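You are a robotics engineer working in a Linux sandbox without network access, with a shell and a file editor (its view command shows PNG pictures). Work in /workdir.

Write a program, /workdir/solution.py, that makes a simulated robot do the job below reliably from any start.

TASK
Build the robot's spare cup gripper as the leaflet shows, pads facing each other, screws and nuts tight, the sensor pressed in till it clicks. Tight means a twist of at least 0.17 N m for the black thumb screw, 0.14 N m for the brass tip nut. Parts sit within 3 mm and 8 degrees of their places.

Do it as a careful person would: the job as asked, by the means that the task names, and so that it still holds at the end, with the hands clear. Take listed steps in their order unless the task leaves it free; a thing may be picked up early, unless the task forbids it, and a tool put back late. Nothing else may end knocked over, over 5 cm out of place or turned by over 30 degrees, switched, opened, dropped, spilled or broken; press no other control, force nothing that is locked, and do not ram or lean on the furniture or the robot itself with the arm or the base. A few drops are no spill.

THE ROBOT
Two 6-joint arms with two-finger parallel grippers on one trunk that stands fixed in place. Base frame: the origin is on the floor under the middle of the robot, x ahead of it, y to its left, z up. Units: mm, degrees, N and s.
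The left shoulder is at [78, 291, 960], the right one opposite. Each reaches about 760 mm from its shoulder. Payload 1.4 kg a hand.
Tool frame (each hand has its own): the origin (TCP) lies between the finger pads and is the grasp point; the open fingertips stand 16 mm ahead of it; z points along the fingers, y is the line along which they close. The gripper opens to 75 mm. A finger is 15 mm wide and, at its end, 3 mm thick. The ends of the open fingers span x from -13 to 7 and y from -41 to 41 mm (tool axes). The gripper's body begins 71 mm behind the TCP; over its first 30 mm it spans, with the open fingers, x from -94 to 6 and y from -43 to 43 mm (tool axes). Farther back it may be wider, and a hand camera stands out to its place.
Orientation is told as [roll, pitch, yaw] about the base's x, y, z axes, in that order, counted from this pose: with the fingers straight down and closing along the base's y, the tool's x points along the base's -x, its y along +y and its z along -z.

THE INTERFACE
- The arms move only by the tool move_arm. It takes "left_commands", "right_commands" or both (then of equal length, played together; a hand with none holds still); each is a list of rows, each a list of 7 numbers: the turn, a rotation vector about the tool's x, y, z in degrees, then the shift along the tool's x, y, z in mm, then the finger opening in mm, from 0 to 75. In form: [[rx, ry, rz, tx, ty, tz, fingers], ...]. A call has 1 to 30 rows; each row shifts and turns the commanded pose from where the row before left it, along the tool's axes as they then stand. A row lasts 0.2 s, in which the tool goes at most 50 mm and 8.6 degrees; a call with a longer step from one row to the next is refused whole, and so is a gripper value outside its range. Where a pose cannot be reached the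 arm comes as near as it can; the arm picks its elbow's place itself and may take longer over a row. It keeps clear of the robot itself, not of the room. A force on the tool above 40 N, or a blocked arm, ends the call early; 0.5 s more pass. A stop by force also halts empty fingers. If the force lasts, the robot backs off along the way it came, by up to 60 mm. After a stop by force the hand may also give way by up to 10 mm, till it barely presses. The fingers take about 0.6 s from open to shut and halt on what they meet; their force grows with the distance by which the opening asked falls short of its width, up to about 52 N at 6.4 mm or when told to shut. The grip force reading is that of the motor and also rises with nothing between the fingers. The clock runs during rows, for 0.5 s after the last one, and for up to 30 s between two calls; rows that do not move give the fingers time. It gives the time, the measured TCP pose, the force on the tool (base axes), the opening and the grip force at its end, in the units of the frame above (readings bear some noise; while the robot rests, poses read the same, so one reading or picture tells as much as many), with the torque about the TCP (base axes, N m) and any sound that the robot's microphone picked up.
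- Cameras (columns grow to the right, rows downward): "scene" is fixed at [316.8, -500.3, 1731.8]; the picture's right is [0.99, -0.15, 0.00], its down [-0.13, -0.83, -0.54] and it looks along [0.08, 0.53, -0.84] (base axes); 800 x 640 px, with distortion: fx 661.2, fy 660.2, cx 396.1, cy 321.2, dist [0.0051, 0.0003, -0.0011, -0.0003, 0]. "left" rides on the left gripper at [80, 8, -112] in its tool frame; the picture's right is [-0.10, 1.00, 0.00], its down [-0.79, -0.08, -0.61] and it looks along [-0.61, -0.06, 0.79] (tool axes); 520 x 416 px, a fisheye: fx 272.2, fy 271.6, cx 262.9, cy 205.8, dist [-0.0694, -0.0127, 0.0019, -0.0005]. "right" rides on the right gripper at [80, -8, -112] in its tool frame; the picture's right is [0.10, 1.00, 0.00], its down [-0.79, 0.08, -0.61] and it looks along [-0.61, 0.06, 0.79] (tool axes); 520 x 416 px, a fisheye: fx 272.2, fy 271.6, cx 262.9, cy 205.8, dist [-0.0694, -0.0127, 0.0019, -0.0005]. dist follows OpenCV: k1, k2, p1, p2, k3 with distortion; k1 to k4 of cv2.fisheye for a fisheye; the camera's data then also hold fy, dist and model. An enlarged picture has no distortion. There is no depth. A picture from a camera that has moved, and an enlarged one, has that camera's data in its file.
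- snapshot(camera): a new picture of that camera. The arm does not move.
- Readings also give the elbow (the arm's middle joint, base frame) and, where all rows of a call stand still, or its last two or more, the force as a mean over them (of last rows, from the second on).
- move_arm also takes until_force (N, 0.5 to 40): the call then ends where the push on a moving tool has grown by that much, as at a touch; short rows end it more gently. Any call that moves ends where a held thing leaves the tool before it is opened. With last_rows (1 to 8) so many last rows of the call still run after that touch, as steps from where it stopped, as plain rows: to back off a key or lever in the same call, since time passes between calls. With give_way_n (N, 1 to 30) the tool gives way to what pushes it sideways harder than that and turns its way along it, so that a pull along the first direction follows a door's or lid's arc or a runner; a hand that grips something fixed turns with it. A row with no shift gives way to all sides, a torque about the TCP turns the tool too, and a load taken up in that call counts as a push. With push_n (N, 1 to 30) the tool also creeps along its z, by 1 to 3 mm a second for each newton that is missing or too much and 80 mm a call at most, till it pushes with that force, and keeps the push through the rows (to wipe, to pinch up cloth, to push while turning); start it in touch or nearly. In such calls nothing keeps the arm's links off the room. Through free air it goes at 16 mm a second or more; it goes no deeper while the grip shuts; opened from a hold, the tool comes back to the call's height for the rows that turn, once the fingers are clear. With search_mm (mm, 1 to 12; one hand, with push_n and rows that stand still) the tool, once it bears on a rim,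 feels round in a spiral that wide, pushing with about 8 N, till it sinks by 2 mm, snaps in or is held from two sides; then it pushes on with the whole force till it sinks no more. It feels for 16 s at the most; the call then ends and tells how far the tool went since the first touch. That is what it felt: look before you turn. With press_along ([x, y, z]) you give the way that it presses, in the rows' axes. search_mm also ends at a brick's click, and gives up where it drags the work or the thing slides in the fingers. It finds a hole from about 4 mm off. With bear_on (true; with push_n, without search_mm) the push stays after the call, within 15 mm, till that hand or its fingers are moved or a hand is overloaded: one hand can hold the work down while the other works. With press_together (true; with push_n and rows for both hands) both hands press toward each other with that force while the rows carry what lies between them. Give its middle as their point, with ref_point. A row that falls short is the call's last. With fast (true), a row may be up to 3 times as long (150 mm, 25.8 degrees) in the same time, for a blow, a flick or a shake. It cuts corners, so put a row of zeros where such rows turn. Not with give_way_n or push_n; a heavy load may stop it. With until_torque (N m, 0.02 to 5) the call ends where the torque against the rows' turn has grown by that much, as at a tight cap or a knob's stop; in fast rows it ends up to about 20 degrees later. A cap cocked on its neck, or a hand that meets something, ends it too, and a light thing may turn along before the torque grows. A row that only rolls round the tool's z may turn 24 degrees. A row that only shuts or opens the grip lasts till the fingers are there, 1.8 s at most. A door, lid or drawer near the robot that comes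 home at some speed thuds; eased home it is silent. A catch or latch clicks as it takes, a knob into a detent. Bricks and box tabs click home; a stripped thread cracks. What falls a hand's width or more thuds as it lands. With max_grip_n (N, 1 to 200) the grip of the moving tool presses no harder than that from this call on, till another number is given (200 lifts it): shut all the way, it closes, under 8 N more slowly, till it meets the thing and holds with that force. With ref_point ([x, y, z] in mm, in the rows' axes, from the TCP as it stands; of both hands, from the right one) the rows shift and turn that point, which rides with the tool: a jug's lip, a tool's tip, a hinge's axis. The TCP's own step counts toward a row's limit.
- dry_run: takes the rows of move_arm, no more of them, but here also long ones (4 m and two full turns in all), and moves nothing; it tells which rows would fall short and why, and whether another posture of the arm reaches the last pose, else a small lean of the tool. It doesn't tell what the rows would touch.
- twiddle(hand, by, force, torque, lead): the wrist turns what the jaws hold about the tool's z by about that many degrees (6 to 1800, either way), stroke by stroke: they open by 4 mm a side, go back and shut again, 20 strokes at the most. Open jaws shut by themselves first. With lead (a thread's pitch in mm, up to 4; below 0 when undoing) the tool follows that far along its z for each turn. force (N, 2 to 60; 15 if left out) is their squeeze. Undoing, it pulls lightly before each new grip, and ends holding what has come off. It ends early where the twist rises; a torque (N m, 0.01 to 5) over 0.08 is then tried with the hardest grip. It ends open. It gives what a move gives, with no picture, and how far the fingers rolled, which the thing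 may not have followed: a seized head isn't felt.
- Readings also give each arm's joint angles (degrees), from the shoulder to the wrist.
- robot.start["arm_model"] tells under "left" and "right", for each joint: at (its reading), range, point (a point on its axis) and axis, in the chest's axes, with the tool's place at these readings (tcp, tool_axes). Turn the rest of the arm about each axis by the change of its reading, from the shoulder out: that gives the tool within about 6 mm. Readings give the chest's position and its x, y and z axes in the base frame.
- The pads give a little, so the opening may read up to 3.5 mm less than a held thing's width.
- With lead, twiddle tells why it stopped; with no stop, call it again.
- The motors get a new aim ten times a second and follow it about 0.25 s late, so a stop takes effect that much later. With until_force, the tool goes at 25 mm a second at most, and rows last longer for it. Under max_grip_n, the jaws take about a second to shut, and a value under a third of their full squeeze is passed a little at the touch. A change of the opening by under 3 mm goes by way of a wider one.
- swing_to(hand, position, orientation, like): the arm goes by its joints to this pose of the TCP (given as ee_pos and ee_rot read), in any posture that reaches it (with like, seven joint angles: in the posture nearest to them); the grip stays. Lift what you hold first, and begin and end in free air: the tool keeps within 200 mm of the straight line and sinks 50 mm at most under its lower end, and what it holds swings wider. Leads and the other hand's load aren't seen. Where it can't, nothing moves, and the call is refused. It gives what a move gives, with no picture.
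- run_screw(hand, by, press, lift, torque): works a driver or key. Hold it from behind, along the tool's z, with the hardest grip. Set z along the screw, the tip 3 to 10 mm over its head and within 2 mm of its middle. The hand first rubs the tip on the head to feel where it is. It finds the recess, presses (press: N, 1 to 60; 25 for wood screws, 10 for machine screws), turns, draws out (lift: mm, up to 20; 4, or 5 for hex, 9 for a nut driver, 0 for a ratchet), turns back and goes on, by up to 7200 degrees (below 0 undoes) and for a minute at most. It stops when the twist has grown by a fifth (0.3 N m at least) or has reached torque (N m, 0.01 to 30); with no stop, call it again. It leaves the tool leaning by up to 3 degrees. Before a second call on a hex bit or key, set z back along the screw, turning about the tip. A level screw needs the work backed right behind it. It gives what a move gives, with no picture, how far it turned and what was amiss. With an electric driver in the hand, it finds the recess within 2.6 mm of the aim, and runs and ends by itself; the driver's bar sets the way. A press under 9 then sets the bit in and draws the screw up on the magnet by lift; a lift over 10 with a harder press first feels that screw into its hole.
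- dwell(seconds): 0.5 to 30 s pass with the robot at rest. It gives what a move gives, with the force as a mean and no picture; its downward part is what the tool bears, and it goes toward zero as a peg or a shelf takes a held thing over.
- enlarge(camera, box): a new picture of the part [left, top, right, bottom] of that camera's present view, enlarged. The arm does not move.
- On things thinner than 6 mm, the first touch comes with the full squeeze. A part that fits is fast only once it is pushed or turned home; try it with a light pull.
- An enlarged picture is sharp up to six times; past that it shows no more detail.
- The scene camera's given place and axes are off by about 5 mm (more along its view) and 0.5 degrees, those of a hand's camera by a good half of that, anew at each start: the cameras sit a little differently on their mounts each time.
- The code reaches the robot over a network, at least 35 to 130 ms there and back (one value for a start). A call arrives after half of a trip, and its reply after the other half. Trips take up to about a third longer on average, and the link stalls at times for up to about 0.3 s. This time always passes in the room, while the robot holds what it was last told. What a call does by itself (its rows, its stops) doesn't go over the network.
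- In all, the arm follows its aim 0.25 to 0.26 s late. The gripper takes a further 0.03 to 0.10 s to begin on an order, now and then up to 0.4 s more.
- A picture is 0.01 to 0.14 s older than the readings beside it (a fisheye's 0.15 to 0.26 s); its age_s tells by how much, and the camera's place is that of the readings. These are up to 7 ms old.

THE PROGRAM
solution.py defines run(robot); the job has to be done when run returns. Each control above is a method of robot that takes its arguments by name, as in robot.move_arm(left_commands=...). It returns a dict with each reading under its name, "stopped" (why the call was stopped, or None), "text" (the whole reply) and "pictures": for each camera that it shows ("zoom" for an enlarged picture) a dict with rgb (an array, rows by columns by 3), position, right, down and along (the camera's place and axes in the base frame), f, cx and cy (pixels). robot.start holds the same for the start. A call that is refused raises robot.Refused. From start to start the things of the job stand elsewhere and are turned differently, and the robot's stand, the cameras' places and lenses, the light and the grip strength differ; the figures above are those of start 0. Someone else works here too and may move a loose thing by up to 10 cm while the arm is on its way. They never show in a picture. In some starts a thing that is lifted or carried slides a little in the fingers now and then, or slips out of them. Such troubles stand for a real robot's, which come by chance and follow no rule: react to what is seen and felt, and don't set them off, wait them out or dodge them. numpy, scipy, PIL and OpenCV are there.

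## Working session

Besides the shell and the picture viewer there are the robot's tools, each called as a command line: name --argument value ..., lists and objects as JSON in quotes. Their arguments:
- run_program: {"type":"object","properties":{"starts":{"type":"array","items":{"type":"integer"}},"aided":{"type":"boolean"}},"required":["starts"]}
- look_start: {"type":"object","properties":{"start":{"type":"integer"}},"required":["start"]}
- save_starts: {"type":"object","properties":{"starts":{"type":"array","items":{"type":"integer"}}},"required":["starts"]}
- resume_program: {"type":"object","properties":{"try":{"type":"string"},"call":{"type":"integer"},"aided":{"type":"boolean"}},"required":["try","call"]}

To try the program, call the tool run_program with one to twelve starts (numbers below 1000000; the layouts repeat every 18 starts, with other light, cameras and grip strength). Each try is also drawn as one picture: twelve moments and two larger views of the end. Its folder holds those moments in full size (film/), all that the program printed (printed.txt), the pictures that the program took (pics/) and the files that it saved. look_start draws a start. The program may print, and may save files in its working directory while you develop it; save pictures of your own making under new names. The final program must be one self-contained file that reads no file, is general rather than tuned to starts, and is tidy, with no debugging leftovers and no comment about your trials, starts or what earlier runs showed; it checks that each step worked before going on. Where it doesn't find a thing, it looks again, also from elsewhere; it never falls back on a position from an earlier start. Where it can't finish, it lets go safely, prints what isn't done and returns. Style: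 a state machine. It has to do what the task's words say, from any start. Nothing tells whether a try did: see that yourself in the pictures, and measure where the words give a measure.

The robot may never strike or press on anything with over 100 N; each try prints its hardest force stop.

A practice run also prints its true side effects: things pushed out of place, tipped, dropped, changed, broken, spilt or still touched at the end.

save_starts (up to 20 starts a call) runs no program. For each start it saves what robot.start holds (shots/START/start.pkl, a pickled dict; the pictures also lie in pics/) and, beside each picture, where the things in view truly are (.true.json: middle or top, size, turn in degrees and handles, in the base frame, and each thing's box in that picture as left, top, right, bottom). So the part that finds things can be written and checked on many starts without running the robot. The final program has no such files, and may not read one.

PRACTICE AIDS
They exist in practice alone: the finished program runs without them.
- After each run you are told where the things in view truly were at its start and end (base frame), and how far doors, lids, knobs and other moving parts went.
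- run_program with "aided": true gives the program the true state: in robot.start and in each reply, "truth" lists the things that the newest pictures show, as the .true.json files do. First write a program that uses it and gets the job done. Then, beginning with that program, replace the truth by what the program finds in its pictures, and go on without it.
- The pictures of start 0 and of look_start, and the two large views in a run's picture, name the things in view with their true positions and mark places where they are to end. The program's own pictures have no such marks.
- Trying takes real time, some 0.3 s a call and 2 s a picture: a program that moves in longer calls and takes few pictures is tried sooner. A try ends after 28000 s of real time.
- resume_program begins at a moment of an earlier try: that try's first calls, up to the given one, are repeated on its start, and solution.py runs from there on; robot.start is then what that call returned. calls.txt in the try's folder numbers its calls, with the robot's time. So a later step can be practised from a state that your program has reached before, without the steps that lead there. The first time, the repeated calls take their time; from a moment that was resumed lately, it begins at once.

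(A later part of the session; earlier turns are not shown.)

```bash
cd /workdir && cat src/m4_parts.py
```

```text
from m3_shapes import *


# ----------------------------------------------------------------------------
# The kit. A part's origin lies at its foot, on the axis that it goes in along; x points to the housing's middle.
# ----------------------------------------------------------------------------

TABLE = 740.0
HOUSING_HEIGHT = 70.0


def housing_shape():
    shape, outer, pocket = Shape("housing"), rect(-114, 114, -28, 28, 8), rect(-78, 78, -19.5, 19.5)
    for outline, z in ((outer, 0), (outer, -37), (pocket, 0), (pocket, -9.75)):
        shape.rim(outline, z)
    shape.pierced(outer, pocket, -9.75, 0)
    shape.block(outer, -37, -9.75)
    for side in (1, -1):
        shape.rim(circle(3.4, 102 * side), 0)
        shape.rim(circle(3.2, 86 * side, -17 * side), 0)
    shape.block(square(6), -9.75, -2.4)
    shape.rim(square(6), -2.4)
    shape.rim(square(4), -0.9)
    shape.block(circle(28, count=12), -61, -37)
    shape.block(circle(40, count=16), -61, -53)
    shape.box(rect(-89.3, 89.3, -59.2, 59.2), -70, -61)
    for x, y in grid((-78, 78), (-48, 48)):
        shape.rim(circle(4.3, x, y), -59.5)
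    return shape


def pinion_shape():
    shape, bore = Shape("pinion"), square(6.5)
    angles = np.radians(np.arange(16)[:, None] * 22.5 + [-8.9, -3, 3, 8.9]).ravel()
    teeth = np.c_[np.cos(angles), np.sin(angles)] * np.tile([8.62, 10.2, 10.2, 8.62], 16)[:, None]
    shape.rim(teeth, 9)
    shape.rim(bore, 9)
    shape.rim(bore, 0)
    shape.pierced(circle(8.6, count=16), bore, 0, 9)
    return shape


def rack_shape():
    shape = Shape("jaw rack")
    shape.box(rect(-11, 82, 9.9, 18.9), 0.3, 9.7)
    shape.box(rect(-10.9, 10.5, -9.3, 9.9), 0.3, 9.7)
    for side, z0, z1, z2 in ((16, 9.7, 16.8, 18.2), (11.9, 18.2, 79.5, 81)):
        shape.box(square(side), z0, z1)
        shape.block(square(side), z1, z2, square(side - 2))
        shape.rim(square(side - 2), z2)
    shape.barrel(2.6, 81, 91)
    shape.cone(2.6, 91, 1.7, 93)
    return shape


def dowel_shape():
    shape = Shape("dowel")
    shape.barrel(3, 2, 24)
    shape.cone(3, 24, 2, 26)
    shape.cone(3, 2, 2, 0)
    return shape


def cover_shape():
    shape, outer = Shape("cover"), rect(-114, 114, -28, 28, 8)
    shape.rim(outer, 0.2)
    shape.rim(outer, 6)
    shape.rim(circle(5), 6)
    for side in (1, -1):
        window = side * rect(42, 74, -8.4, 8.4)
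        shape.rim(window, 6)
        shape.rim(window, 0.2)
        shape.rim(circle(3.4, 102 * side), 6)
        shape.rim(circle(3.25, 86 * side, -17 * side), 6)
        shape.pierced(side * np.maximum(outer, (0, -28)), window, 0, 6)
    return shape


def screw_shape():
    shape = Shape("thumb screw")
    for radius, z0, z1 in ((2.65, 0.6, 14), (5.95, 14, 25), (11.95, 25, 35.2)):
        shape.barrel(radius, z0, z1)
        shape.rim(circle(radius), z0)
    shape.rim(circle(11.95), 35.2)
    shape.block(circle(10.75, count=20), 35, 36)
    return shape


def sensor_shape():
    shape = Shape("sensor")
    for radius, z0, z1 in ((4.6, 0, 5), (11, 5, 16.8)):
        shape.barrel(radius, z0, z1)
        shape.rim(circle(radius), z0)
    shape.cone(11, 16.8, 9.55, 19)
    shape.rim(circle(11), 16.8)
    shape.rim(circle(6.55), 19)
    return shape


def finger_shape():
    shape, outer, bore = Shape("finger"), rect(-9.9, 17, -11.85, 11.85), square(12.7)
    half = np.array([(-9.9, 11.85), (17, 11.85), (17, 4.55), (14.5, 4.55), (14.5, 8), (9.95, 8)])
    shape.rim(np.vstack([half, half[::-1] * (1, -1)]), 56)
    shape.rim(bore, 56)
    shape.rim(bore, 0)
    shape.rim(outer, 0)
    shape.uprights(outer, 0, 56)
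    shape.line((17, 4.55, 56), (17, 4.55, 11.2), (17, -4.55, 11.2), (17, -4.55, 56))
    shape.pierced(rect(-9.9, 9.95, -11.85, 11.85), bore, 0, 56)
    shape.block(rect(9, 17, -11.85, 11.85), 0, 11.2)
    for side in (1, -1):
        shape.block(rect(9, 17, 8 * side, 11.85 * side), 0, 56)
        shape.block(rect(14.5, 17, 4.55 * side, 11.85 * side), 0, 56)
    return shape


def pad_shape():
    shape, face = Shape("pad"), np.array([(0, 15.9), (7.35, 15.9), (3.9, 0), (7.35, -15.9), (0, -15.9)])
    shape.rim(face, 0)
    shape.rim(face, 45)
    shape.uprights(face, 0, 45)
    for side in (1, -1):
        shape.block(np.vstack([face[:3], [(0, -0.2), (3.9, -0.2)]]) * (1, side), 0, 45)
    shape.box(rect(-7.35, -3.8, -7.57, 7.57), 0.8, 44.2)
    shape.box(rect(-4, 0.1, -4.05, 4.05), 0.8, 44.2)
    return shape


def plate_shape():
    shape, outer, bore = Shape("tip plate"), rect(-10, 20, -12, 12, 3), square(13)
    for outline, z in itertools.product((outer, bore), (0, 9)):
        shape.rim(outline, z)
    for x, y in grid((-7, 17), (-9, 9)):
        shape.barrels.append((np.array([x, y]), 3, 0, 9))
    shape.pierced(outer, bore, 0, 9)
    return shape


def nut_shape():
    shape = Shape("tip nut")
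    for radius, z0, z1 in ((8.2, 0, 4.1), (10.85, 4.1, 13)):
        shape.barrel(radius, z0, z1)
        shape.rim(circle(radius), z0)
    shape.rim(circle(10.85), 13)
    shape.block(circle(9.8, count=20), 12.8, 13.7)
    shape.rim(circle(3.95), 13.7)
    shape.rim(circle(3.95), 0)
    return shape


@functools.lru_cache(None)
def jaws_shape(opening):
    """The robot's own fingers, in the tool's frame."""
    jaw, tip = Shape("jaw"), [(5.7, 0, 15.8), (5.7, 2.85, 15.8), (-5.35, 2.85, 16), (-5.35, 0, 16)]
    waist = [(6, 0, 3.1), (6, 7.75, -12.35), (-24.4, 7.75, -12.35), (-16.9, 0, 3.1)]
    root = [(6, 3.2, -50), (6, 23.4, -50), (-52, 23.4, -50), (-57.5, 2.95, -42)]
    jaw.line(root[3], waist[3], tip[3], tip[0], tip[1], waist[1], root[1])
    jaw.hull(tip + waist)
    jaw.hull(waist + root)
    jaw.hull(root + list(grid((6, -80), (3, 25), (-54,))))
    jaw.hull(grid((6, -94), (2, 25), (-54, -72)))
    shape = Shape("jaws")
    shape.add(jaw, flat(y=opening / 2))
    shape.add(jaw, np.diag([1.0, -1, 1, 1]) @ flat(y=opening / 2))
    shape.hull(grid((6, -94), (-45, 45), (-68, -100)))
    return shape


@functools.lru_cache(None)
def wrist_shape():
    """What rides behind the fingers: the motors, and the camera on its stalk."""
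    shape = Shape("wrist")
    shape.block(circle(31, -44, count=8), -140, -100)
    shape.block(circle(48, -44, count=8), -205, -135)
    shape.block(rect(-20, 85, -14, 14), -134, -116)
    shape.hull([(x, y, z) for x, z in ((90, -102), (68, -119), (85, -142), (108, -124)) for y in (-23, 23)])
    return shape


def board_shape():
    shape, outer = Shape("board"), rect(-125, 125, -60, 60, 3)
    shape.block(outer, 0, 16)
    shape.rim(outer, 0)
    for outline in [outer] + BOARD_HOLES:
        shape.rim(outline, 16)
    return shape


def cradle_shape():
    shape = Shape("cradle")
    shape.block(rect(-100, 100, -8, 8), -12, -0.5)
    for x in (-30, 30):
        shape.block(rect(x - 5, x + 5, -34, 34), -12, -0.5)
    return shape


def leaflet_shape():
    shape = Shape("leaflet")
    face = [(-211, 0, 2), (211, 0, 2), (211, -151.5, 264), (-211, -151.5, 264)]
    shape.line(*face, face[0])
    shape.hull(face + [(x, y - 5, z - 2) for x, y, z in face])
    shape.block(rect(-211, 211, -190, -5), 0, 2)
    return shape


class Kind:
    """One sort of part.

    colour: its hue against the table's, how far that may stray, and its darkest and lightest tone.
    turns: how many turns about its axis look alike (0: it is round). flips: it looks alike upside down.
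    grips: for each, the point that the pads close on, their heading, the width, and how far behind
    the fingertips that point may lie. rough_grips will only do for fetching it: it turns as the jaws close.
    """

    def __init__(self, shape, count, weight_centre, colour, grips, rough_grips=(), turns=1, flips=False):
        self.name, self.shape, self.count, self.colour = shape.name, shape, count, colour
        self.grips, self.rough_grips = grips, list(rough_grips)
        self.weight_centre = np.array(weight_centre, float)
        self.height = shape.corners()[:, 2].max()
        self.round = turns == 0
        self.turns = turns
        self.alike = [flat(yaw=yaw) for yaw in np.arange(0, 360, 360 / (turns or 24))]
        if flips:
            self.alike += [turned @ flat(z=self.height) @ spin(x=180) for turned in self.alike]
        self.alike = np.array(self.alike)

    def rests(self):
        """The poses in which it can lie on a level face, centred over the origin, each with its angle of tipping."""
        corners, rests = self.shape.corners(), []
        for down in np.vstack([-UP, UP, np.unique(ConvexHull(corners).equations[:, :3].round(3), axis=0)]):
            down = unit((norm(down[:2]), 0, down[2]) if self.round or self.turns > 2 else down)
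            axis = np.cross(down, -UP)
            frame = spin(*unit(axis if norm(axis) > 1e-6 else (0, 1, 0)) * np.degrees(np.arccos(-down[2])))
            points, weight = apply(frame, corners), apply(frame, self.weight_centre)
            floor = points[:, 2].min()
            foot = cv2.convexHull(points[points[:, 2] < floor + 0.9, :2].astype(np.float32))
            tipping = np.degrees(np.arctan2(cv2.pointPolygonTest(foot, tuple(weight[:2]), True), weight[2] - floor))
            if not rests or tipping > 10 and all((self.alike[:, :3, :3] @ rest[2, :3] @ down).min() > -0.99 for rest, _ in rests):
                rests.append((self.grounded(frame), tipping))
        return rests

    def grounded(self, frame):
        """This pose, shifted till the part is centred over the origin and touches its level."""
        return shifted(frame, -np.r_[apply(frame, self.shape.ball()[0])[:2], apply(frame, self.shape.corners())[:, 2].min()])

    def yaws(self, rest, pitch):
        """The turns of a resting part about the vertical that differ from one another."""
        if abs(rest[2, 2]) < 0.99:
            return np.arange(0, 360, pitch)
        return np.arange(0, 360 / self.turns if self.turns else 1, pitch)

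    def nearest(self, frame, other):
        """Of the poses that look like frame, the one that is turned least from the other."""
        choices = frame @ self.alike
        best = choices[np.argmax(np.einsum("nij,ij->n", choices[:, :3, :3], other[:3, :3]))]
        return best @ flat(yaw=yaw_of(inv(best) @ other)) if self.round else best


DOWEL_HOLES = [(100, 30), (50, 30)]
BOARD_HOLES = ([circle(3.5, *spot) for spot in DOWEL_HOLES + [(100, -32), (40, -32)]] + [circle(5.5, -20, -32)]
               + [rect(x - 8.2, x + 8.2, y - 16.5, y + 16.5) for x, y in ((-35, 30), (-95, 5))])
BRASS, ORANGE, BLUE, WOOD = (92, 25, -9, 9), (55, 25, -9, 9), (222, 20, -9, 9), (105, 35, 0.3, 9)
STEEL, WHITE, GREY, BLACK = (217, 45, -9, 9), (217, 45, -0.1, 9), (217, 45, -0.8, 1), (265, 95, -9, 0.35)

HOUSING, CRADLE, LEAFLET = housing_shape(), cradle_shape(), leaflet_shape()
BOARD = Kind(board_shape(), 1, (0, 0, 8), WOOD, [])
PINION = Kind(pinion_shape(), 1, (0, 0, 4.5), BRASS,
              [((0, 0, 5.5), heading, 20, (3.5, 2, 0.5)) for heading in (0, 22.5, 45, 67.5)], turns=4, flips=True)
RACK = Kind(rack_shape(), 2, (12.5, 5, 23.5), STEEL,
            [((0, 0, z), heading, 12, (9,)) for z in (68, 45) for heading in (0, 90)],
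            [((0, 0, z), heading, 16, (9,)) for z in (68, 45) for heading in (25, 65, 115, 155)])
DOWEL = Kind(dowel_shape(), 2, (0, 0, 13), STEEL, [((0, 0, 21), 0, 6, (6, 3, 0, -2))], turns=0, flips=True)
COVER = Kind(cover_shape(), 1, (0, 0, 3), BLUE, [((x, 0, 3.5), 0, 56, (6, 3, 1.5, -0.2)) for x in (0, 12, 24)], turns=2)
SCREW = Kind(screw_shape(), 2, (0, 0, 25), BLACK, [((0, 0, 30.5), 0, 24, (3, 1.5, 0))], turns=0)
SENSOR = Kind(sensor_shape(), 1, (0, 0, 11.5), BLACK, [((0, 0, 13), 0, 22, (3.5, 2))], turns=0)
FINGER = Kind(finger_shape(), 2, (3, 0, 27), WHITE,
              [((3.5, 0, z), heading, width, (9, 5)) for z in (44, 28, 12) for heading, width in ((0, 24), (90, 27))],
              [((3.5, 0, z), heading, 33, (9, 2)) for z in (48, 28) for heading in (22, 68, 112, 158)])
PAD = Kind(pad_shape(), 2, (0.5, 0, 22.5), ORANGE, [((3.7, 0, 34), 0, 32, (9, 4, 0))],
           [((0, 0, 38), heading, 15 + abs(heading - 90) // 4, (9, 2)) for heading in (55, 72, 90, 108, 125)], flips=True)
PLATE = Kind(plate_shape(), 2, (6.5, 0, 4.5), GREY,
             [((5, 0, 4.5), heading, width, (2.5, 1, -0.5)) for heading, width in ((0, 24), (90, 30))],
             [((5, 0, 4.5), heading, 35, (2, 0.5)) for heading in (22, 68, 112, 158)], flips=True)
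NUT = Kind(nut_shape(), 2, (0, 0, 7.5), BRASS, [((0, 0, 9), 0, 22, (6, 4, 2))], turns=0)
KINDS = [PINION, RACK, DOWEL, COVER, SCREW, SENSOR, FINGER, PAD, PLATE, NUT]
THREADED = [SCREW, NUT]


class Seat:
    """Where one part goes: its place on the housing, or on the part in another seat.

    entries: the heights over that place at which it has to pass an opening or a pin, the highest first.
    """

    def __init__(self, kind, place, entries, base=None):
        self.kind, self.place, self.entries, self.base = kind, place, entries, base
        self.part, self.fastened = None, kind not in (SCREW, SENSOR, NUT)

    def root(self):
        return self.base.root() if self.base else self

    def home(self, housing):
        """Where the part belongs, with the racks in their places."""
        return (self.base.home(housing) if self.base else housing) @ self.place

    def frame(self, housing):
        return (self.base.part.frame if self.base else housing) @ self.place


def leaflet_steps():
    """The seats, step by step as the leaflet lists them; within a step the order is free."""
    ends = flat(), flat(yaw=180)
    racks = [Seat(RACK, end @ flat(-58, -0.1, -10), [10]) for end in ends]
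    fingers = [Seat(FINGER, flat(z=18.2), [75, 63], rack) for rack in racks]
    return [[Seat(PINION, flat(z=-9.8), [9])],
            racks,
            [Seat(DOWEL, end @ flat(-86, 17, -10), [10]) for end in ends],
            [Seat(COVER, flat(), [83, 71, 16])],
            [Seat(SCREW, end @ flat(-102, 0, -8), [14]) for end in ends],
            [Seat(SENSOR, flat(z=1), [5])],
            fingers,
            [Seat(PAD, flat(17.3, 0, 10.2), [46], finger) for finger in fingers],
            [Seat(PLATE, flat(z=74.2), [19, 7], rack) for rack in racks],
            [Seat(NUT, flat(z=83.2), [10], rack) for rack in racks]]
```

```bash
cd /workdir && cat src/m5_vision.py src/m3_shapes.py
```

```text
from m3_shapes import *


# ----------------------------------------------------------------------------
# Pictures, and fitting shapes to their edges
# ----------------------------------------------------------------------------

class View:
    """An enlarged picture, its camera's pose, and what of the robot stands before it, told in the camera's frame."""

    def __init__(self, picture, camera, screens=()):
        self.rgb = np.asarray(picture["rgb"])
        self.f = picture["f"]
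        self.centre = np.array([picture["cx"], picture["cy"]]) - 0.5
        self.size = np.array(self.rgb.shape[1::-1])
        self.camera, self.screens = camera, screens
        self.tone = cv2.GaussianBlur(self.rgb.astype(np.float32), (0, 0), 0.7)
        self.cache = {}

    def project(self, points):
        local = apply(inv(self.camera), points)
        return local[..., :2] / np.maximum(local[..., 2:], 1.0) * self.f + self.centre

    def rays(self, pixels):
        slopes = (np.asarray(pixels, float) - self.centre) / self.f
        return np.concatenate([slopes, np.ones_like(slopes[..., :1])], -1) @ self.camera[:3, :3].T

    def at_height(self, pixels, z):
        rays = self.rays(pixels)
        return self.camera[:3, 3] + rays * (z - self.camera[2, 3]) / np.minimum(rays[..., 2:], -1e-3)

    def inside(self, pixels, border=3):
        return ((pixels > border) & (pixels < self.size - 1 - border)).all(-1)

    def shows(self, points, blockers=()):
        seen, eye = self.inside(self.project(points)), self.camera[:3, 3]
        for shape, frame, grow in [(s, self.camera @ place, g) for s, place, g in self.screens] + list(blockers):
            seen[seen] = ~hidden(points[seen], eye, shape, frame, grow)
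        return seen

    def mm_per_pixel(self, point):
        return max(apply(inv(self.camera), point)[2], 30.0) / self.f


def sample(image, pixels):
    spots = np.ascontiguousarray(pixels, np.float32).reshape(len(pixels), -1, 2)
    values = cv2.remap(image, spots, None, cv2.INTER_LINEAR, borderMode=cv2.BORDER_REPLICATE)
    return values.reshape(pixels.shape[:-1] + image.shape[2:])


class Outline:
    """The edge points of a rigid group of shapes that one view shows."""

    def __init__(self, view, group, frame, blockers=(), spacing=7.0):
        self.view = view
        eye = view.camera[:3, 3]
        placed = [(shape, frame @ place, 0.6) for shape, place in group]
        points, directions, numbers = [], [], []
        for index, (shape, place) in enumerate(group):
            world = frame @ place
            mm = view.mm_per_pixel(apply(world, shape.ball()[0]))
            local, along, edge = shape.edge_points(apply(inv(world), eye), spacing * mm)
            spots = apply(world, local)
            seen = view.shows(spots, placed[:index] + placed[index + 1:] + list(blockers))
            points.append(apply(place, local[seen]))
            directions.append(along[seen] @ place[:3, :3].T)
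            numbers.append(edge[seen] + 1000 * index)
        self.points, self.directions, self.numbers = np.vstack(points), np.vstack(directions), np.concatenate(numbers)

    def pixels(self, frame):
        return self.view.project(apply(frame, self.points))

    def scan(self, frame, reach):
        """Measure the edge strength along each point's normal, up to reach pixels either way."""
        self.origins = self.pixels(frame)
        tangents = unit(self.view.project(apply(frame, self.points + 0.1 * self.directions)) - self.origins)
        self.normals = tangents[:, ::-1] * [1, -1]
        self.reach = int(np.ceil(reach))
        offsets = np.arange(-self.reach - 1, self.reach + 2, dtype=np.float32)
        line = self.origins[:, None] + offsets[:, None] * self.normals[:, None]
        before, middle, after = (sample(self.view.tone, line + side * tangents[:, None]) for side in (-1.5, 0, 1.5))
        profile = (before + middle + after) / 3
        self.strength = norm(profile[:, 2:] - profile[:, :-2]) / 2 * self.view.inside(line[:, 1:-1], 1)
        along = norm(after - before)[:, 1:-1] / 3
        faint = 0.03 * (profile[:, 1:-1].mean(2) + 40)
        self.quality = self.strength ** 2 / (self.strength ** 2 + 6 * along ** 2 + faint ** 2)

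    def peaks(self, count=4):
        """The offsets and qualities of the best few edges on each normal."""
        left, here, right = self.strength[:, :-2], self.strength[:, 1:-1], self.strength[:, 2:]
        nearby = cv2.dilate(self.strength.astype(np.float32), np.ones((1, 9), np.uint8))[:, 1:-1]
        quality = self.quality[:, 1:-1] * ((here > left) & (here >= right)) * np.minimum(1, 1.5 * here / (nearby + 1e-6))
        fraction = np.clip(0.5 * (right - left) / np.maximum(2 * here - left - right, 1e-6), -0.5, 0.5)
        best = np.argsort(-quality, axis=1)[:, :count]
        return best + 1 - self.reach + np.take_along_axis(fraction, best, 1), np.take_along_axis(quality, best, 1)

    def moved(self, frame):
        return ((self.pixels(frame) - self.origins) * self.normals).sum(1)

    def jacobian(self, frame):
        """How many pixels each point moves along its normal for a step of the frame."""
        to_camera = inv(self.view.camera) @ frame
        local = apply(to_camera, self.points)
        depth = local[:, 2:]
        pull = np.c_[self.normals, -(self.normals * local[:, :2]).sum(1, keepdims=True) / depth] * self.view.f / depth
        pull = pull @ to_camera[:3, :3]
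        return np.c_[pull, np.radians(np.cross(self.points, pull))]


class Fit:
    def __init__(self, frame, score=0.0, count=0, information=None):
        self.frame, self.score, self.count = frame, score, count
        self.information = np.zeros((6, 6)) if information is None else information


def fit(views, group, frame, slack, blockers=(), reaches=(10, 4), anchor=None, spacing=7.0):
    """Refine the pose of a group of shapes. slack tells how far each of its six steps may stray from anchor."""
    anchor = frame if anchor is None else anchor
    stiffness = np.diag(1 / np.square(slack)) if np.ndim(slack) == 1 else slack
    for reach in reaches:
        outlines = [Outline(view, group, frame, blockers, spacing) for view in views]
        outlines = [outline for outline in outlines if len(outline.points) > 3]
        if sum(len(outline.points) for outline in outlines) < 10:
            return Fit(frame)
        for outline in outlines:
            outline.scan(frame, reach + 2)
        offsets, quality = (np.vstack(part) for part in zip(*(outline.peaks() for outline in outlines)))
        jacobian = np.vstack([outline.jacobian(frame) for outline in outlines])
        for width in np.geomspace(max(reach / 2, 1.0), max(reach / 8, 0.7), 7):
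            misses = offsets - np.concatenate([outline.moved(frame) for outline in outlines])[:, None]
            votes = quality * np.exp(-0.5 * (misses / width) ** 2)
            support = votes.sum(1)
            weights = support / (support + 0.3) / (2 * width) ** 2
            miss = (votes * misses).sum(1) / (support + 1e-9)
            information = jacobian.T @ (jacobian * weights[:, None])
            pull = jacobian.T @ (weights * miss) - stiffness @ step_of(inv(anchor) @ frame)
            frame = frame @ step(np.linalg.solve(information + stiffness, pull))
    leeway = max(1.2, 0.35 / views[0].mm_per_pixel(frame[:3, 3]))
    score = (quality * np.exp(-0.5 * (misses / leeway) ** 2)).max(1).mean()
    return Fit(frame, float(score), len(miss), information)


def sweep(views, group, frame, steps, blockers=(), blur=2.0, spacing=9.0):
    """How well the edges match after each of many small steps of the frame."""
    total, count = np.zeros(len(steps)), 0
    for view in views:
        outline = Outline(view, group, frame, blockers, spacing)
        if len(outline.points) < 4:
            continue
        pixels = outline.pixels(frame)
        tangents = view.project(apply(frame, outline.points + 0.1 * outline.directions)) - pixels
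        bins = np.round(np.arctan2(tangents[:, 1], tangents[:, 0]) / np.pi * 8).astype(int) % 8
        flow = np.stack([(outline.pixels(frame @ step(0.1 * axis)) - pixels) * 10 for axis in np.eye(6)])
        maps, scale = edge_maps(view, blur)
        spots = ((pixels + np.tensordot(steps, flow, 1) + 0.5) / scale + 1).astype(np.int32)
        columns = np.clip(spots[..., 0], 0, maps.shape[2] - 1)
        rows = np.clip(spots[..., 1], 0, maps.shape[1] - 1)
        total += maps[bins, rows, columns].sum(1)
        count += len(pixels)
    return total / max(count, 12)


def edge_maps(view, blur):
    """For eight directions, how clearly an edge of that direction passes within blur pixels."""
    if "edges" not in view.cache:
        dx, dy = (cv2.Sobel(np.log(view.tone + 40), cv2.CV_32F, *order, scale=0.125) for order in ((1, 0), (0, 1)))
        xx, xy, yy = (cv2.GaussianBlur(cv2.transform(a * b, np.ones((1, 3))), (0, 0), 0.8)
                      for a, b in ((dx, dx), (dx, dy), (dy, dy)))
        view.cache["edges"] = []
        for angle in np.arange(8) * np.pi / 8:
            sine, cosine = float(np.sin(angle)), float(np.cos(angle))
            across = sine * sine * xx - 2 * sine * cosine * xy + cosine * cosine * yy
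            view.cache["edges"].append(across / (across + 5 * (xx + yy - across) + 0.04 ** 2))
    blur = int(round(blur))
    scale = max(1, blur // 2)
    if blur not in view.cache:
        kernel = np.ones((blur // 2 * 2 + 1,) * 2, np.uint8)
        maps = [cv2.resize(cv2.dilate(edges, kernel), None, fx=1 / scale, fy=1 / scale, interpolation=cv2.INTER_AREA)
                for edges in view.cache["edges"]]
        view.cache[blur] = np.stack([np.pad(cv2.GaussianBlur(m, (0, 0), 0.4 * blur / scale), 1) for m in maps])
    return view.cache[blur], scale


def search(views, group, frames, reach, slack, blockers=(), level=True, keep=2):
    """Fit a group that lies within reach of one of the frames: on their level, or else across the first view."""
    mm = views[0].mm_per_pixel(frames[0][:3, 3])
    blur = int(np.clip(reach / mm / 18, 2, 6)) * 2
    offsets = span(reach, 0.8 * blur * mm)
    shifts = grid(offsets, offsets, (0,)) @ (np.eye(3) if level else views[0].camera[:3, :3].T)
    guesses = []
    for frame in frames:
        steps = np.c_[shifts @ frame[:3, :3], 0 * shifts]
        scores = sweep(views[:1], group, frame, steps, blockers, blur)
        for _ in range(keep):
            best = scores.argmax()
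            guesses.append((scores[best], shifted(frame, shifts[best])))
            scores[norm(shifts - shifts[best]) < 2.5 * blur * mm] = -1
    guesses.sort(key=lambda guess: -guess[0])
    fits = [fit(views, group, frame, slack, blockers, (2.2 * blur, 1.1 * blur, 3)) for _, frame in guesses[:keep]]
    return max(fits, key=lambda found: found.score)


def search_along(views, group, frame, steps, slack, blockers=()):
    """Fit a group that lies near the frame, after one of these steps."""
    scores, fits = sweep(views, group, frame, steps, blockers), []
    floor = 0.9 * scores.max()
    while len(fits) < 2 and scores.max() >= floor:
        best = steps[scores.argmax()]
        fits.append(fit(views, group, frame @ step(best), slack, blockers, (6, 3)))
        scores[norm(steps - best) < 1.2] = -1
    return max(fits, key=lambda found: found.score)


def slack_about(frame, pivot, slack):
    """The stiffness of a frame that may stray by slack along and about the axes of pivot."""
    carried = carry_step(inv(pivot) @ frame)
    return carried.T @ np.diag(1 / np.square(slack)) @ carried


def plan_view(view, frame, xs, ys):
    """The picture laid onto the xy plane of a frame: rows follow xs, columns ys."""
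    points = apply(frame, np.stack(np.meshgrid(xs, ys, [0.0], indexing="ij"), -1)[:, :, 0])
    pixels = view.project(points)
    return sample(view.tone, pixels), view.inside(pixels)
from m1_geom import *


# ----------------------------------------------------------------------------
# Shapes: edges to match in pictures, convex blocks that hide edges and need clearance
# ----------------------------------------------------------------------------

def rect(x0, x1, y0, y1, radius=0.0):
    corners = [(x1, y1), (x0, y1), (x0, y0), (x1, y0)]
    if not radius:
        return np.array(corners, float)
    arcs = []
    for k, (corner, inward) in enumerate(zip(corners, [(-1, -1), (1, -1), (1, 1), (-1, 1)])):
        angles = np.radians(np.linspace(0, 90, 7) + 90 * k)
        arcs.append(corner + radius * (np.array(inward) + np.c_[np.cos(angles), np.sin(angles)]))
    return np.vstack(arcs)


def square(side, x=0.0, y=0.0):
    return rect(x - side / 2, x + side / 2, y - side / 2, y + side / 2)


def circle(radius, x=0.0, y=0.0, count=60):
    angles = np.linspace(0, 2 * np.pi, count, endpoint=False)
    return np.c_[x + radius * np.cos(angles), y + radius * np.sin(angles)]


def raised(outline, z):
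    return np.c_[outline, np.full(len(outline), float(z))]


class Shape:
    def __init__(self, name):
        self.name = name
        self.paths, self.barrels, self.blocks = [], [], []
        self.cache = {}

    def line(self, *points):
        self.paths.append(np.array(points, float))

    def rim(self, outline, z):
        self.line(*raised(np.vstack([outline, outline[:1]]), z))

    def uprights(self, outline, z0, z1):
        for x, y in outline:
            self.line((x, y, z0), (x, y, z1))

    def hull(self, points):
        hull = ConvexHull(points)
        self.blocks.append((hull.points[hull.vertices], np.unique(hull.equations.round(5), axis=0)))

    def block(self, outline, z0, z1, top=None):
        self.hull(np.vstack([raised(outline, z0), raised(outline if top is None else top, z1)]))

    def box(self, outline, z0, z1):
        self.block(outline, z0, z1)
        self.rim(outline, z0)
        self.rim(outline, z1)
        self.uprights(outline, z0, z1)

    def pierced(self, outer, inner, z0, z1):
        """Four blocks round a rectangular opening."""
        low, high = inner.min(0), inner.max(0)
        for axis in (0, 1):
            for clamp, limit in ((np.minimum, low[axis]), (np.maximum, high[axis])):
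                part = outer.copy()
                part[:, axis] = clamp(part[:, axis], limit)
                self.block(part, z0, z1)

    def barrel(self, radius, z0, z1, x=0.0, y=0.0):
        self.barrels.append((np.array([x, y]), radius, z0, z1))
        self.block(circle(radius, x, y, 20), z0, z1)

    def cone(self, r0, z0, r1, z1):
        self.block(circle(r0, count=20), z0, z1, circle(r1, count=20))
        self.rim(circle(r1), z1)

    def add(self, other, place):
        """Take in the edges and blocks of another shape; place may mirror it."""
        for path in other.paths:
            self.line(*apply(place, path))
        for points, _ in other.blocks:
            self.hull(apply(place, points))

    def corners(self):
        if "corners" not in self.cache:
            self.cache["corners"] = np.vstack([points for points, _ in self.blocks])
        return self.cache["corners"]

    def ball(self):
        """The centre and radius of a ball that holds the shape."""
        if "ball" not in self.cache:
            centre = (self.corners().min(0) + self.corners().max(0)) / 2
            self.cache["ball"] = centre, norm(self.corners() - centre).max()
        return self.cache["ball"]

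    def cloud(self):
        """Points along the edges of all blocks."""
        if "cloud" not in self.cache:
            strands = [self.corners()]
            for points, planes in self.blocks:
                touching = (np.abs(points @ planes[:, :3].T + planes[:, 3]) < 0.01).astype(int)
                for a, b in zip(*np.nonzero(np.triu(touching @ touching.T, 1) > 1)):
                    count = min(int(norm(points[a] - points[b]) / 7), 20)
                    strands.append(np.linspace(points[a], points[b], count + 2)[1:-1])
            points = np.vstack(strands)
            self.cache["cloud"] = points[np.unique((points / 2).round(), axis=0, return_index=True)[1]]
        return self.cache["cloud"]

    def planes(self):
        if "planes" not in self.cache:
            sizes = [len(planes) for _, planes in self.blocks]
            self.cache["planes"] = (np.vstack([planes for _, planes in self.blocks]).astype(np.float32),
                                    np.cumsum([0] + sizes[:-1]))
        return self.cache["planes"]

    def distance(self, points):
        """A lower bound on how far each point lies outside; below 0 inside."""
        planes, firsts = self.planes()
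        heights = np.asarray(points, np.float32) @ planes[:, :3].T + planes[:, 3]
        return np.maximum.reduceat(heights, firsts, axis=-1).min(-1)

    def hides(self, points, eye, grow):
        """Which of the points this shape, grown by so much, hides from the eye."""
        planes, firsts = self.planes()
        heights = points.astype(np.float32) @ planes[:, :3].T + (planes[:, 3] - np.float32(grow))
        rates = (planes[:, :3] @ eye + planes[:, 3] - grow).astype(np.float32) - heights
        rates[np.abs(rates) < 1e-6] = 1e-6
        crossing = -heights / rates
        enter = np.maximum.reduceat(np.where(rates < 0, crossing, 0), firsts, axis=1)
        leave = np.minimum.reduceat(np.where(rates > 0, crossing, 1), firsts, axis=1)
        return (np.maximum(enter, 0) < np.minimum(leave, 1)).any(1)

    def edge_points(self, eye, spacing):
        """Points on the edges that the eye sees, their directions and the number of their edge."""
        spacing = 2 ** (round(2 * np.log2(spacing)) / 2)
        if spacing not in self.cache:
            self.cache[spacing] = [along_path(path, spacing) for path in self.paths]
        strands = list(self.cache[spacing])
        for centre, radius, z0, z1 in self.barrels:
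            away = eye[:2] - centre
            opening = np.arccos(min(1.0, radius / max(norm(away), 1e-6)))
            for angle in np.arctan2(away[1], away[0]) + np.array([opening, -opening]):
                x, y = centre + radius * np.array([np.cos(angle), np.sin(angle)])
                strands.append(along_path(np.array([(x, y, z0), (x, y, z1)]), spacing))
        points = np.vstack([strand[0] for strand in strands])
        directions = np.vstack([strand[1] for strand in strands])
        numbers = np.repeat(np.arange(len(strands)), [len(strand[0]) for strand in strands])
        across = norm(np.cross(directions, unit(points - eye)))
        seen = (np.arange(len(points)) * 0.618 % 1 < across + 0.1) & (across > 0.15)
        seen[seen] = ~self.hides(points[seen], eye, -0.06)
        return points[seen], directions[seen], numbers[seen]


def along_path(path, spacing):
    legs = np.diff(path, axis=0)
    ends = np.r_[0, np.cumsum(norm(legs))]
    count = max(int(round(ends[-1] / spacing)), 8 if len(path) > 8 else 1)
    at = (np.arange(count) + 0.5) * ends[-1] / count
    leg = np.searchsorted(ends, at) - 1
    directions = unit(legs)[leg]
    return path[leg] + directions * (at - ends[leg])[:, None], directions


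def clearance(shape, frame, other, other_frame, enough):
    """The room between two shapes, as far as it is less than enough."""
    between = inv(frame) @ other_frame
    (centre, radius), (other_centre, other_radius) = shape.ball(), other.ball()
    if norm(apply(between, other_centre) - centre) > radius + other_radius + enough:
        return enough
    room = enough
    for solid, probe, place in ((shape, other, between), (other, shape, inv(between))):
        centre, radius = probe.ball()
        if solid.distance(apply(place, centre)) > radius + enough:
            return enough
        points = apply(place, probe.cloud())
        near = ((points > solid.corners().min(0) - enough) & (points < solid.corners().max(0) + enough)).all(1)
        if near.any():
            room = min(room, float(solid.distance(points[near]).min()))
    return room


def hidden(points, eye, shape, frame, grow=0.0):
    """Which of the points a placed shape hides from the eye."""
    centre, radius = shape.ball()
    result = np.zeros(len(points), bool)
    rays, towards = unit(points - eye), apply(frame, centre) - eye
    near = towards @ towards - np.maximum(rays @ towards, 0) ** 2 < (radius + grow) ** 2
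    if near.any():
        back = inv(frame)
        result[near] = shape.hides(apply(back, points[near]), apply(back, eye), grow)
    return result
```

```bash
cd /workdir && cat src/m9_plan.py src/m8_finder.py
```

```text
from m8_finder import *


# ----------------------------------------------------------------------------
# Planning: which arm holds a part how, and where it sets it down on the way if one hold will not do
# ----------------------------------------------------------------------------

class Hold:
    """A way to hold a kind of part: the tool's pose in the part's frame."""

    def __init__(self, kind, tool, width, cost, rough):
        self.kind, self.tool, self.width, self.cost, self.rough = kind, tool, width, cost, rough

    def fits(self):
        return all(clearance(shape, self.tool, self.kind.shape, np.eye(4), 3) > 0.5
                   for shape in (jaws_shape(self.width + (8 if self.rough else 3)), wrist_shape()))


@functools.lru_cache(None)
def holds_of(kind):
    """Each grip at every pitch; slanting fingers take the part nearer to their leading corner."""
    holds, pitches = [], [-55, -45, -35, -25, *range(-170, 181, 10)]
    for grip in kind.grips + kind.rough_grips:
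        (point, heading, width, depths), rough = grip, grip in kind.rough_grips
        for side, pitch, depth in itertools.product((0,) if kind.round else (0, 180), pitches, depths):
            tool = (flat(*point, heading + side) @ spin(y=pitch) @ pose(axes=FINGERS_DOWN)
                    @ flat(2.5 * np.sin(np.radians(2 * pitch)), 0, depth - 16))
            cost = 0.25 * (depths[0] - depth) + 0.03 * norm(np.subtract(point, kind.grips[0][0]))
            holds.append(Hold(kind, tool, width, cost + 2.5 * rough, rough))
    return holds


class Move:
    """One arm takes a part from one pose to another, which is a seat or a place on the table."""

    def __init__(self, part, arm, hold, start, end, seat, cost):
        self.part, self.arm, self.hold, self.start, self.end, self.seat, self.cost = part, arm, hold, start, end, seat, cost


class Planner:
    """A graph of places and of holds by an arm; an edge is a tool pose, checked for room only when it is wanted."""

    RELAY = 2.5
    SIDE_ROOM = 6

    def __init__(self, cell, parts, seats):
        self.cell, self.kind, self.holds = cell, parts[0].kind, holds_of(parts[0].kind)
        self.parts, self.seats = parts, seats
        self.edges = []
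        self.places = [self.levelled(part.frame) for part in self.parts]
        self.places += [shifted(seat.home(cell.housing), UP * release_height(self.kind)) for seat in seats]
        self.ends = len(self.places)
        self.connect(range(len(self.parts)), 0.5, 60)
        self.connect(range(len(self.parts), self.ends), 1.0, seats[0].entries[0] + 25)

    def levelled(self, frame):
        """A round part's pose, turned about its axis so that the jaws close level if it lies."""
        lying = self.kind.round and abs(frame[2, 2]) < 0.9
        return frame @ flat(yaw=np.degrees(np.arctan2(frame[2, 1], frame[2, 0]))) if lying else frame

    def connect(self, numbers, care, rise, extra=0.0):
        """Add the edges of some places."""
        hold_tools, hold_costs, rough = (np.array([getattr(hold, key) for hold in self.holds]) for key in ("tool", "cost", "rough"))
        local = self.kind.alike[:, None] @ hold_tools[None]
        for number in numbers:
            place = self.places[number]
            heights = place[2] @ local
            usable = (heights[..., 2] < -0.25) & (np.abs(heights[..., 1]) < 0.35)
            if number >= len(self.parts):
                usable &= ~rough | (number >= self.ends and tilt_of(place) < 5)
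            alike, hold = np.nonzero(usable)
            lowest = [(heights[alike, hold] @ raised(shape.corners(), 1).T).min(1) for shape in (jaws_shape(20), wrist_shape())]
            floor = min(TABLE, apply(place, self.kind.shape.corners())[:, 2].min())
            clear = (lowest[0] > floor + 0.5) & (lowest[1] > floor + 6)
            alike, hold = alike[clear], hold[clear]
            tools = place @ local[alike, hold]
            for index, arm in enumerate(self.cell.arms):
                cost = care * self.cell.strain(arm, tools, rise) + hold_costs[hold] / 2 + extra + 0.01
                self.edges.append(np.c_[np.full(len(hold), number), 2 * hold + index, alike, cost, 0 * hold][cost < 50])

    def add_relays(self, nearest=-150):
        """Add free spots on the table, with every way for the part to lie there. A screw may be let topple over."""
        cell, kind = self.cell, self.kind
        rests = list(kind.rests)
        if kind is SCREW and any(tilt_of(part.frame) > 170 for part in self.parts):
            rests.append((kind.grounded(spin(y=100)), 16))
        radius = min(norm(apply(kind.rests[0][0], kind.shape.corners())[:, :2]).max(), 60)
        pillar = Shape("pillar")
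        pillar.block(circle(radius, count=12), 0, 40)
        spots = apply(cell.housing, grid(span(420, 30), np.arange(nearest, 160 - radius, 30), (-HOUSING_HEIGHT,)))
        spots = np.vstack([spots] + [np.r_[part.centre()[:2], TABLE] for part in self.parts if nearest < 0])
        rooms = np.array([min(clearance(pillar, pose(spot), *thing, 30) for thing in cell.standing(*self.near(spot)))
                          for spot in spots])
        left, right = (norm((spots - arm.chain.base)[:, :2]) for arm in cell.arms)
        wishes = [np.maximum(left, right)] + [np.abs(far - wish) + share * norm(spots - cell.housing[:3, 3])
                                              for far in (left, right) for wish, share in ((270, 0.2), (400, 0.2), (520, 0.2), (430, -0.1))]
        spots = list(spots[np.unique([np.argmin(wish - 5 * rooms + 1e4 * (rooms < 10)) for wish in wishes])])
        if kind is COVER and "board" in cell.fixtures:
            spots += list(apply(cell.fixtures["board"][1], grid((-70, 0, 70), (0,), (16,))))
        for spot, (rest, tipping) in itertools.product(spots, rests):
            if tipping > 15:
                first, lying = len(self.places), abs(rest[2, 2]) < 0.9
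                self.places += [flat(*spot, yaw) @ rest for yaw in kind.yaws(rest, 20)]
                self.connect(range(first, len(self.places)), 0.5, 60, self.RELAY / 2 + lying * (1 + kind.round) + 10 / tipping)

    def near(self, spot):
        return [part for part in self.parts if norm((part.centre() - spot)[:2]) < 1]

    def crowding(self, number, hold, frame):
        """What it costs that the hand has little room at a place."""
        if not hold.fits:
            return np.inf
        tool, room = frame @ hold.tool, 8.0
        left_out = self.near(apply(frame, self.kind.shape.ball()[0]))
        seated = len(self.parts) <= number < self.ends
        if number >= self.ends and self.cell.room([(self.kind.shape, shifted(frame, UP * 9))], 8, *left_out) < 7:
            return np.inf
        wide = hold.width + (self.SIDE_ROOM if seated else 2 * self.SIDE_ROOM)
        for rise, opening in ((0, wide), (0, hold.width), (12, wide), (30, wide), (55, wide)):
            raised_tool = shifted(tool, UP * rise)
            room = min(self.cell.room([(jaws_shape(opening), raised_tool)], room, *left_out, floor=False),
                       self.cell.room([(wrist_shape(), raised_tool)], room + 5, *left_out) - 5)
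            if room < 0.8:
                return np.inf
        return 3 / room - 3 / 8

    def easiest_pick(self):
        """What it costs at the least to pick up the first part."""
        edges, least = np.vstack(self.edges[:2]), np.inf
        for _, node, alike, cost, _ in edges[np.argsort(edges[:, 3])]:
            if cost < least:
                hold, frame = self.holds[int(node) // 2], self.places[0] @ self.kind.alike[int(alike)]
                least = min(least, cost + self.crowding(0, hold, frame))
        return least

    def best(self, direct=True):
        """The first move on the cheapest way from a part to a seat, or None."""
        edges = np.vstack(self.edges)
        self.edges = [edges]
        count, (place, node, alike) = len(self.places), edges[:, :3].astype(int).T
        source = place < len(self.parts)
        for _ in range(1500):
            reach, carried = np.full(count, np.inf), np.full(2 * len(self.holds), np.inf)
            reach[len(self.parts):self.ends] = 0
            for _ in range(0 if count == self.ends else 3):
                np.minimum.at(carried, node, np.where(source, np.inf, reach[place] + edges[:, 3]))
                np.minimum.at(reach, place, carried[node] + edges[:, 3])
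            fetched, ending = carried + np.inf, ~source if direct else place >= self.ends
            np.minimum.at(fetched, node, np.where(ending, reach[place] + edges[:, 3], np.inf))
            totals = np.where(source, fetched[node] + edges[:, 3], np.inf)
            if totals.min(initial=np.inf) == np.inf:
                break
            way = [totals.argmin()]
            while True:
                way.append(np.argmin(np.where(ending & (node == node[way[-1]]), reach[place] + edges[:, 3], np.inf)))
                at, ending = place[way[-1]], ~source
                if at < self.ends:
                    break
                way.append(np.argmin(np.where(place == at, carried[node] + edges[:, 3], np.inf)))
            frames = [self.places[place[k]] @ self.kind.alike[alike[k]] for k in way]
            if edges[way, 4].all():
                seat = self.seats[at - len(self.parts)] if len(way) == 2 else None
                hold, index = divmod(node[way[0]], 2)
                return Move(self.parts[place[way[0]]], self.cell.arms[index], self.holds[hold], *frames[:2], seat, totals.min())
            for k, frame in zip(way, frames):
                if not edges[k, 4]:
                    edges[k, 3:] += self.crowding(place[k], self.holds[node[k] // 2], frame), 1
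        return None


def release_height(kind):
    """The cover is held deeper than it is thick, so it slides down its dowels by itself at the last."""
    return 6.0 if kind is COVER else 0.0


def plan(cell, seats):
    planner = Planner(cell, cell.loose(seats[0].kind), seats)
    move = planner.best()
    if move is None or move.cost > Planner.RELAY + 1.5:
        planner.add_relays()
        move = planner.best() or move
    return move


def foresee(cell, steps):
    """Note on each part how hard it will be to pick up when its turn comes, with the assembly grown so far."""
    real = cell.parts
    for seats in steps:
        ghosts = [Part(seat.kind, seat.home(cell.housing), 1.0) for seat in seats]
        parts, cell.parts = cell.loose(seats[0].kind), cell.parts + ghosts[1:]
        for part in parts:
            part.outlook = Planner(cell, [part], seats).easiest_pick()
        cell.parts = [part for part in cell.parts if part not in parts] + ghosts[:1]
    cell.parts = real


def plan_ahead(cell, later_steps):
    """A move that fetches a part from where the growing assembly would put it out of reach, or None."""
    for seats in later_steps:
        for part in cell.loose(seats[0].kind):
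            if part.outlook > 5 and (planner := Planner(cell, [part], seats)).easiest_pick() < part.outlook - 3:
                planner.add_relays(nearest=30)
                if move := planner.best(direct=False):
                    return move
    return None


def plan_strokes(cell, seat):
    """The arm, the tool's pose in the seat's frame and the clockwise stroke from it that turn a screw or nut soonest."""
    frame, angles, best = seat.frame(cell.housing), np.arange(0, -720, -10.0), (np.inf, None)
    for hold in holds_of(seat.kind):
        if hold.tool[2, 2] > -0.3 or not hold.fits:
            continue
        tools = orbit(frame @ hold.tool, frame[:3, 3], angles)
        roomy = [cell.room([(jaws_shape(hold.width + 9), tool), (wrist_shape(), tool)], 4, seat.part) >= 3.5 for tool in tools[:36]]
        for arm in cell.arms:
            joints, spare = arm.chain.inverse(tools)
            smooth = np.abs(np.diff(joints, axis=0, prepend=joints[:1])).max(1) < 30
            for elbow in (60, 45, 30):
                usable = np.tile(roomy, 2) & smooth & (spare > 9) & (joints[:, 2] > elbow) & (cell.strain(arm, tools, 30) < np.inf)
                for first, last in np.flatnonzero(np.diff(np.r_[0, usable, 0])).reshape(-1, 2):
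                    stroke = angles[first] - angles[last - 1]
                    cost = 110 / (stroke + 1e-3) + (60 - elbow) / 50 + 1 + hold.tool[2, 2] + hold.cost / 3 + 0.2 * (arm is not cell.working)
                    if stroke > 20 and cost < best[0]:
                        best = cost, (arm, hold, inv(frame) @ tools[first], stroke)
    return best[1]
from m7_cell import *


# ----------------------------------------------------------------------------
# Finding loose things: patches of odd colour on the bench, matched first by silhouette, then by edges
# ----------------------------------------------------------------------------

DEBUG=0
def paint(mask, shape, pixels):
    """Fill in the silhouette of a shape, given the pixels of its corners."""
    pixels, first = np.clip(pixels * 8, -1e5, 1e5).round().astype(np.int32), 0
    for points, _ in shape.blocks:
        cv2.fillConvexPoly(mask, cv2.convexHull(pixels[first:first + len(points)]), 1, shift=3)
        first += len(points)
    return mask


def widened(mask, reach):
    size = 2 * int(np.ceil(reach)) + 1
    return cv2.dilate(mask.astype(np.uint8), cv2.getStructuringElement(cv2.MORPH_ELLIPSE, (size, size))) > 0


class Scan:
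    """Where a view shows something on the bench that no known thing accounts for."""

    def __init__(self, cell, view, spot):
        self.cell, self.view = cell, view
        self.scale = min(1.0, view.mm_per_pixel(spot) / 0.7)
        self.mm = view.mm_per_pixel(spot) / self.scale
        small = cv2.resize(view.tone, None, fx=self.scale, fy=self.scale, interpolation=cv2.INTER_AREA)
        red, green, blue = np.log(cv2.GaussianBlur(small, (0, 0), 0.6) + 4).transpose(2, 0, 1)
        colours = np.dstack([red - green, green - blue, green])
        self.size = green.shape
        ground = view.at_height(self.enlarged(np.indices(self.size)[::-1].transpose(1, 2, 0)), TABLE)
        ground = apply(inv(cell.housing), ground)[..., :2]
        self.open = ((ground > BENCH.min(0)) & (ground < BENCH.max(0))).all(-1)
        board = np.zeros(self.size, bool)
        for shape, frame, _ in cell.blockers() + [(s, view.camera @ place, g) for s, place, g in view.screens]:
            if shape is BOARD.shape:
                board = self.silhouette(shape, frame)
            else:
                self.cover(shape, frame)
        bare = colours[self.open & ~board] if (self.open & ~board).any() else colours[0]
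        colours -= np.median(bare[bare[:, 2] < np.percentile(bare[:, 2], 25) + 0.4], axis=0)
        wood = np.median(colours[board], axis=0)[:2] if board.any() else np.ones(2)
        woody = np.clip(colours[..., :2] @ wood / (wood @ wood), 0, 1.3) * widened(board, 5 / self.mm)
        self.odd = np.clip((norm(colours[..., :2] - woody[..., None] * wood) - 0.11) / 0.05, -1, 1)
        self.hue, self.tone = np.degrees(np.arctan2(colours[..., 1], colours[..., 0])), colours[..., 2]
        if "board" not in cell.fixtures:
            self.odd = np.maximum(self.odd, np.clip((self.tone - 0.45) / 0.1, -1, 1))

    def enlarged(self, pixels):
        return (pixels + 0.5) / self.scale - 0.5

    def project(self, points):
        return (self.view.project(points) + 0.5) * self.scale - 0.5

    def silhouette(self, shape, frame):
        return paint(np.zeros(self.size, np.uint8), shape, self.project(apply(frame, shape.corners()))) > 0

    def cover(self, shape, frame):
        self.open &= ~widened(self.silhouette(shape, frame), (4 if shape.ball()[1] > 100 else 2) / self.mm)

    def patches(self):
        """Masks of the unexplained patches, the largest first."""
        odd = cv2.morphologyEx((self.open & (self.odd > 0.5)).astype(np.uint8), cv2.MORPH_OPEN, np.ones((2, 2)))
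        count, labels = cv2.connectedComponents(widened(odd, 2 / self.mm).astype(np.uint8))
        areas = np.bincount(labels[odd > 0], minlength=count) * self.mm ** 2
        return [(labels == k) & (odd > 0) for k in np.argsort(-areas) if areas[k] > 45]

    def extent(self, patch):
        """Points round whatever makes a patch."""
        pixels = self.enlarged(cv2.convexHull(cv2.findNonZero(patch.astype(np.uint8))).reshape(-1, 2))
        return self.view.at_height(pixels, TABLE + 10)

    def evidence(self, kind, where=...):
        """From 1 where a pixel has the colour of this kind to -1 where it shows bare table."""
        hue, stray, darkest, lightest = kind.colour
        odd, tone = self.odd[where], self.tone[where]
        likely = (np.abs(wrap(self.hue[where] - hue)) < stray) & (tone > darkest) & (tone < lightest)
        dark = np.clip(-tone / 0.4 - 0.7, 0, 1.5 if kind.colour is BLACK else 1)
        plain = odd * (1 - dark) * (0.4 if kind.colour is STEEL else 1)
        return (np.where(odd > 0, odd * likely, plain) * self.open[where]).astype(np.float32)

    def suggests(self, kind, patch):
        """Whether enough of a patch has the colour of a kind."""
        area = (self.evidence(kind, patch) > 0).sum()
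        return area > 0.2 * patch.sum() and area * self.mm ** 2 > 0.05 * kind.shape.ball()[1] ** 2

    def guesses(self, kind, patch):
        """For each way that a kind can lie: how much of a patch it accounts for, and its likeliest poses."""
        evidence = self.evidence(kind)
        rows, columns = np.nonzero(patch & (evidence > 0))
        centre, radius = kind.shape.ball()
        middle = np.array([columns.mean(), rows.mean()])
        coarse = max(1.0, radius / self.mm / 32)
        half = int(1.25 * radius / self.mm / coarse)
        reach = int(min(0.7 * radius / self.mm + 0.2 * max(np.ptp(rows), np.ptp(columns)), 80 / self.mm) / coarse)
        window = cv2.warpAffine(cv2.GaussianBlur(evidence, (0, 0), 0.4 * coarse),
                                np.c_[np.eye(2) / coarse, half + reach - middle / coarse], (2 * (half + reach) + 1,) * 2)
        for rest, _ in kind.rests:
            height, matches = apply(rest, centre)[2], []
            footing = self.footing(middle, height, kind)
            for yaw in kind.yaws(rest, 15 / max(1, radius // 28, kind.turns // 2)):
                pixels = (self.project(apply(flat(*footing, yaw) @ rest, kind.shape.corners())) - middle) / coarse + half
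                template = paint(np.zeros((2 * half + 1,) * 2, np.float32), kind.shape, pixels)
                _, match, _, shift = cv2.minMaxLoc(cv2.matchTemplate(window, template, cv2.TM_CCORR))
                if match > 0.2 * template.sum():
                    matches.append((match * coarse ** 2, yaw, middle + np.subtract(shift, reach) * coarse))
            matches.sort(key=lambda entry: -entry[0])
            if matches:
                yield matches[0][0], kind, [flat(*self.footing(pixel, height, kind), yaw) @ rest
                                            for match, yaw, pixel in matches[:12] if match > 0.85 * matches[0][0]]

    def footing(self, pixel, height, kind):
        """Where a thing stands whose middle shows at this pixel, so high over its foot."""
        for level in self.cell.levels(kind):
            x, y, _ = self.view.at_height(self.enlarged(pixel), level + height)
            if self.cell.level_at((x, y), kind) >= level:
                return x, y, level

    def identify(self, patch, kinds):
        """The part that makes a patch, or None."""
        guesses = [guess for kind in kinds if self.suggests(kind, patch) for guess in self.guesses(kind, patch)]
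        best, merit = None, 0.0
        for match, kind, frames in guesses:
            if all(match > (0.85 if other is kind else 0.55) * rival for rival, other, _ in guesses):
                found = self.cell.fit_resting(kind, frames, self.view, 5.0)
                found.score -= 0.07 * (tilt_of(found.frame) > 20)
                worth = (found.score - 0.3) * np.sqrt(found.count) * match
                if DEBUG: print(kind.name,round(match),round(tilt_of(found.frame)),round(yaw_of(found.frame)),round(found.score,2),found.count,round(worth))
                if found.score > 0.4 and worth > merit:
                    best, merit = Part(kind, found.frame, found.score), worth
        return best

    def parts(self, kinds, extent):
        """Add to the cell the parts that show within these points, and return them."""
        wanted = np.zeros(self.size, np.uint8)
        cv2.fillConvexPoly(wanted, cv2.convexHull(self.project(extent).round().astype(np.int32)), 1)
        found = []
        while patches := [patch for patch in self.patches() if wanted[patch].mean() > 0.3]:
            part = self.identify(patches[0], kinds)
            if part:
                found.append(part)
                self.cell.add(part)
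                self.cover(part.kind.shape, part.frame)
            if not part or self.open[patches[0]].mean() > 0.9:
                self.open &= ~patches[0]
        return found


def survey(cell, look, area, kinds):
    """Look at an area, then closely at each odd patch in it, and add what is recognised to the cell."""
    wide = Scan(cell, look(area), area.mean(0))
    for patch in wide.patches():
        if (patch & wide.open).sum() * wide.mm ** 2 < 45 or not any(wide.suggests(kind, patch) for kind in kinds):
            continue
        extent = wide.extent(patch)
        close = Scan(cell, look(extent, 35), extent.mean(0))
        for part in close.parts(kinds, extent):
            wide.cover(part.kind.shape, part.frame)
```

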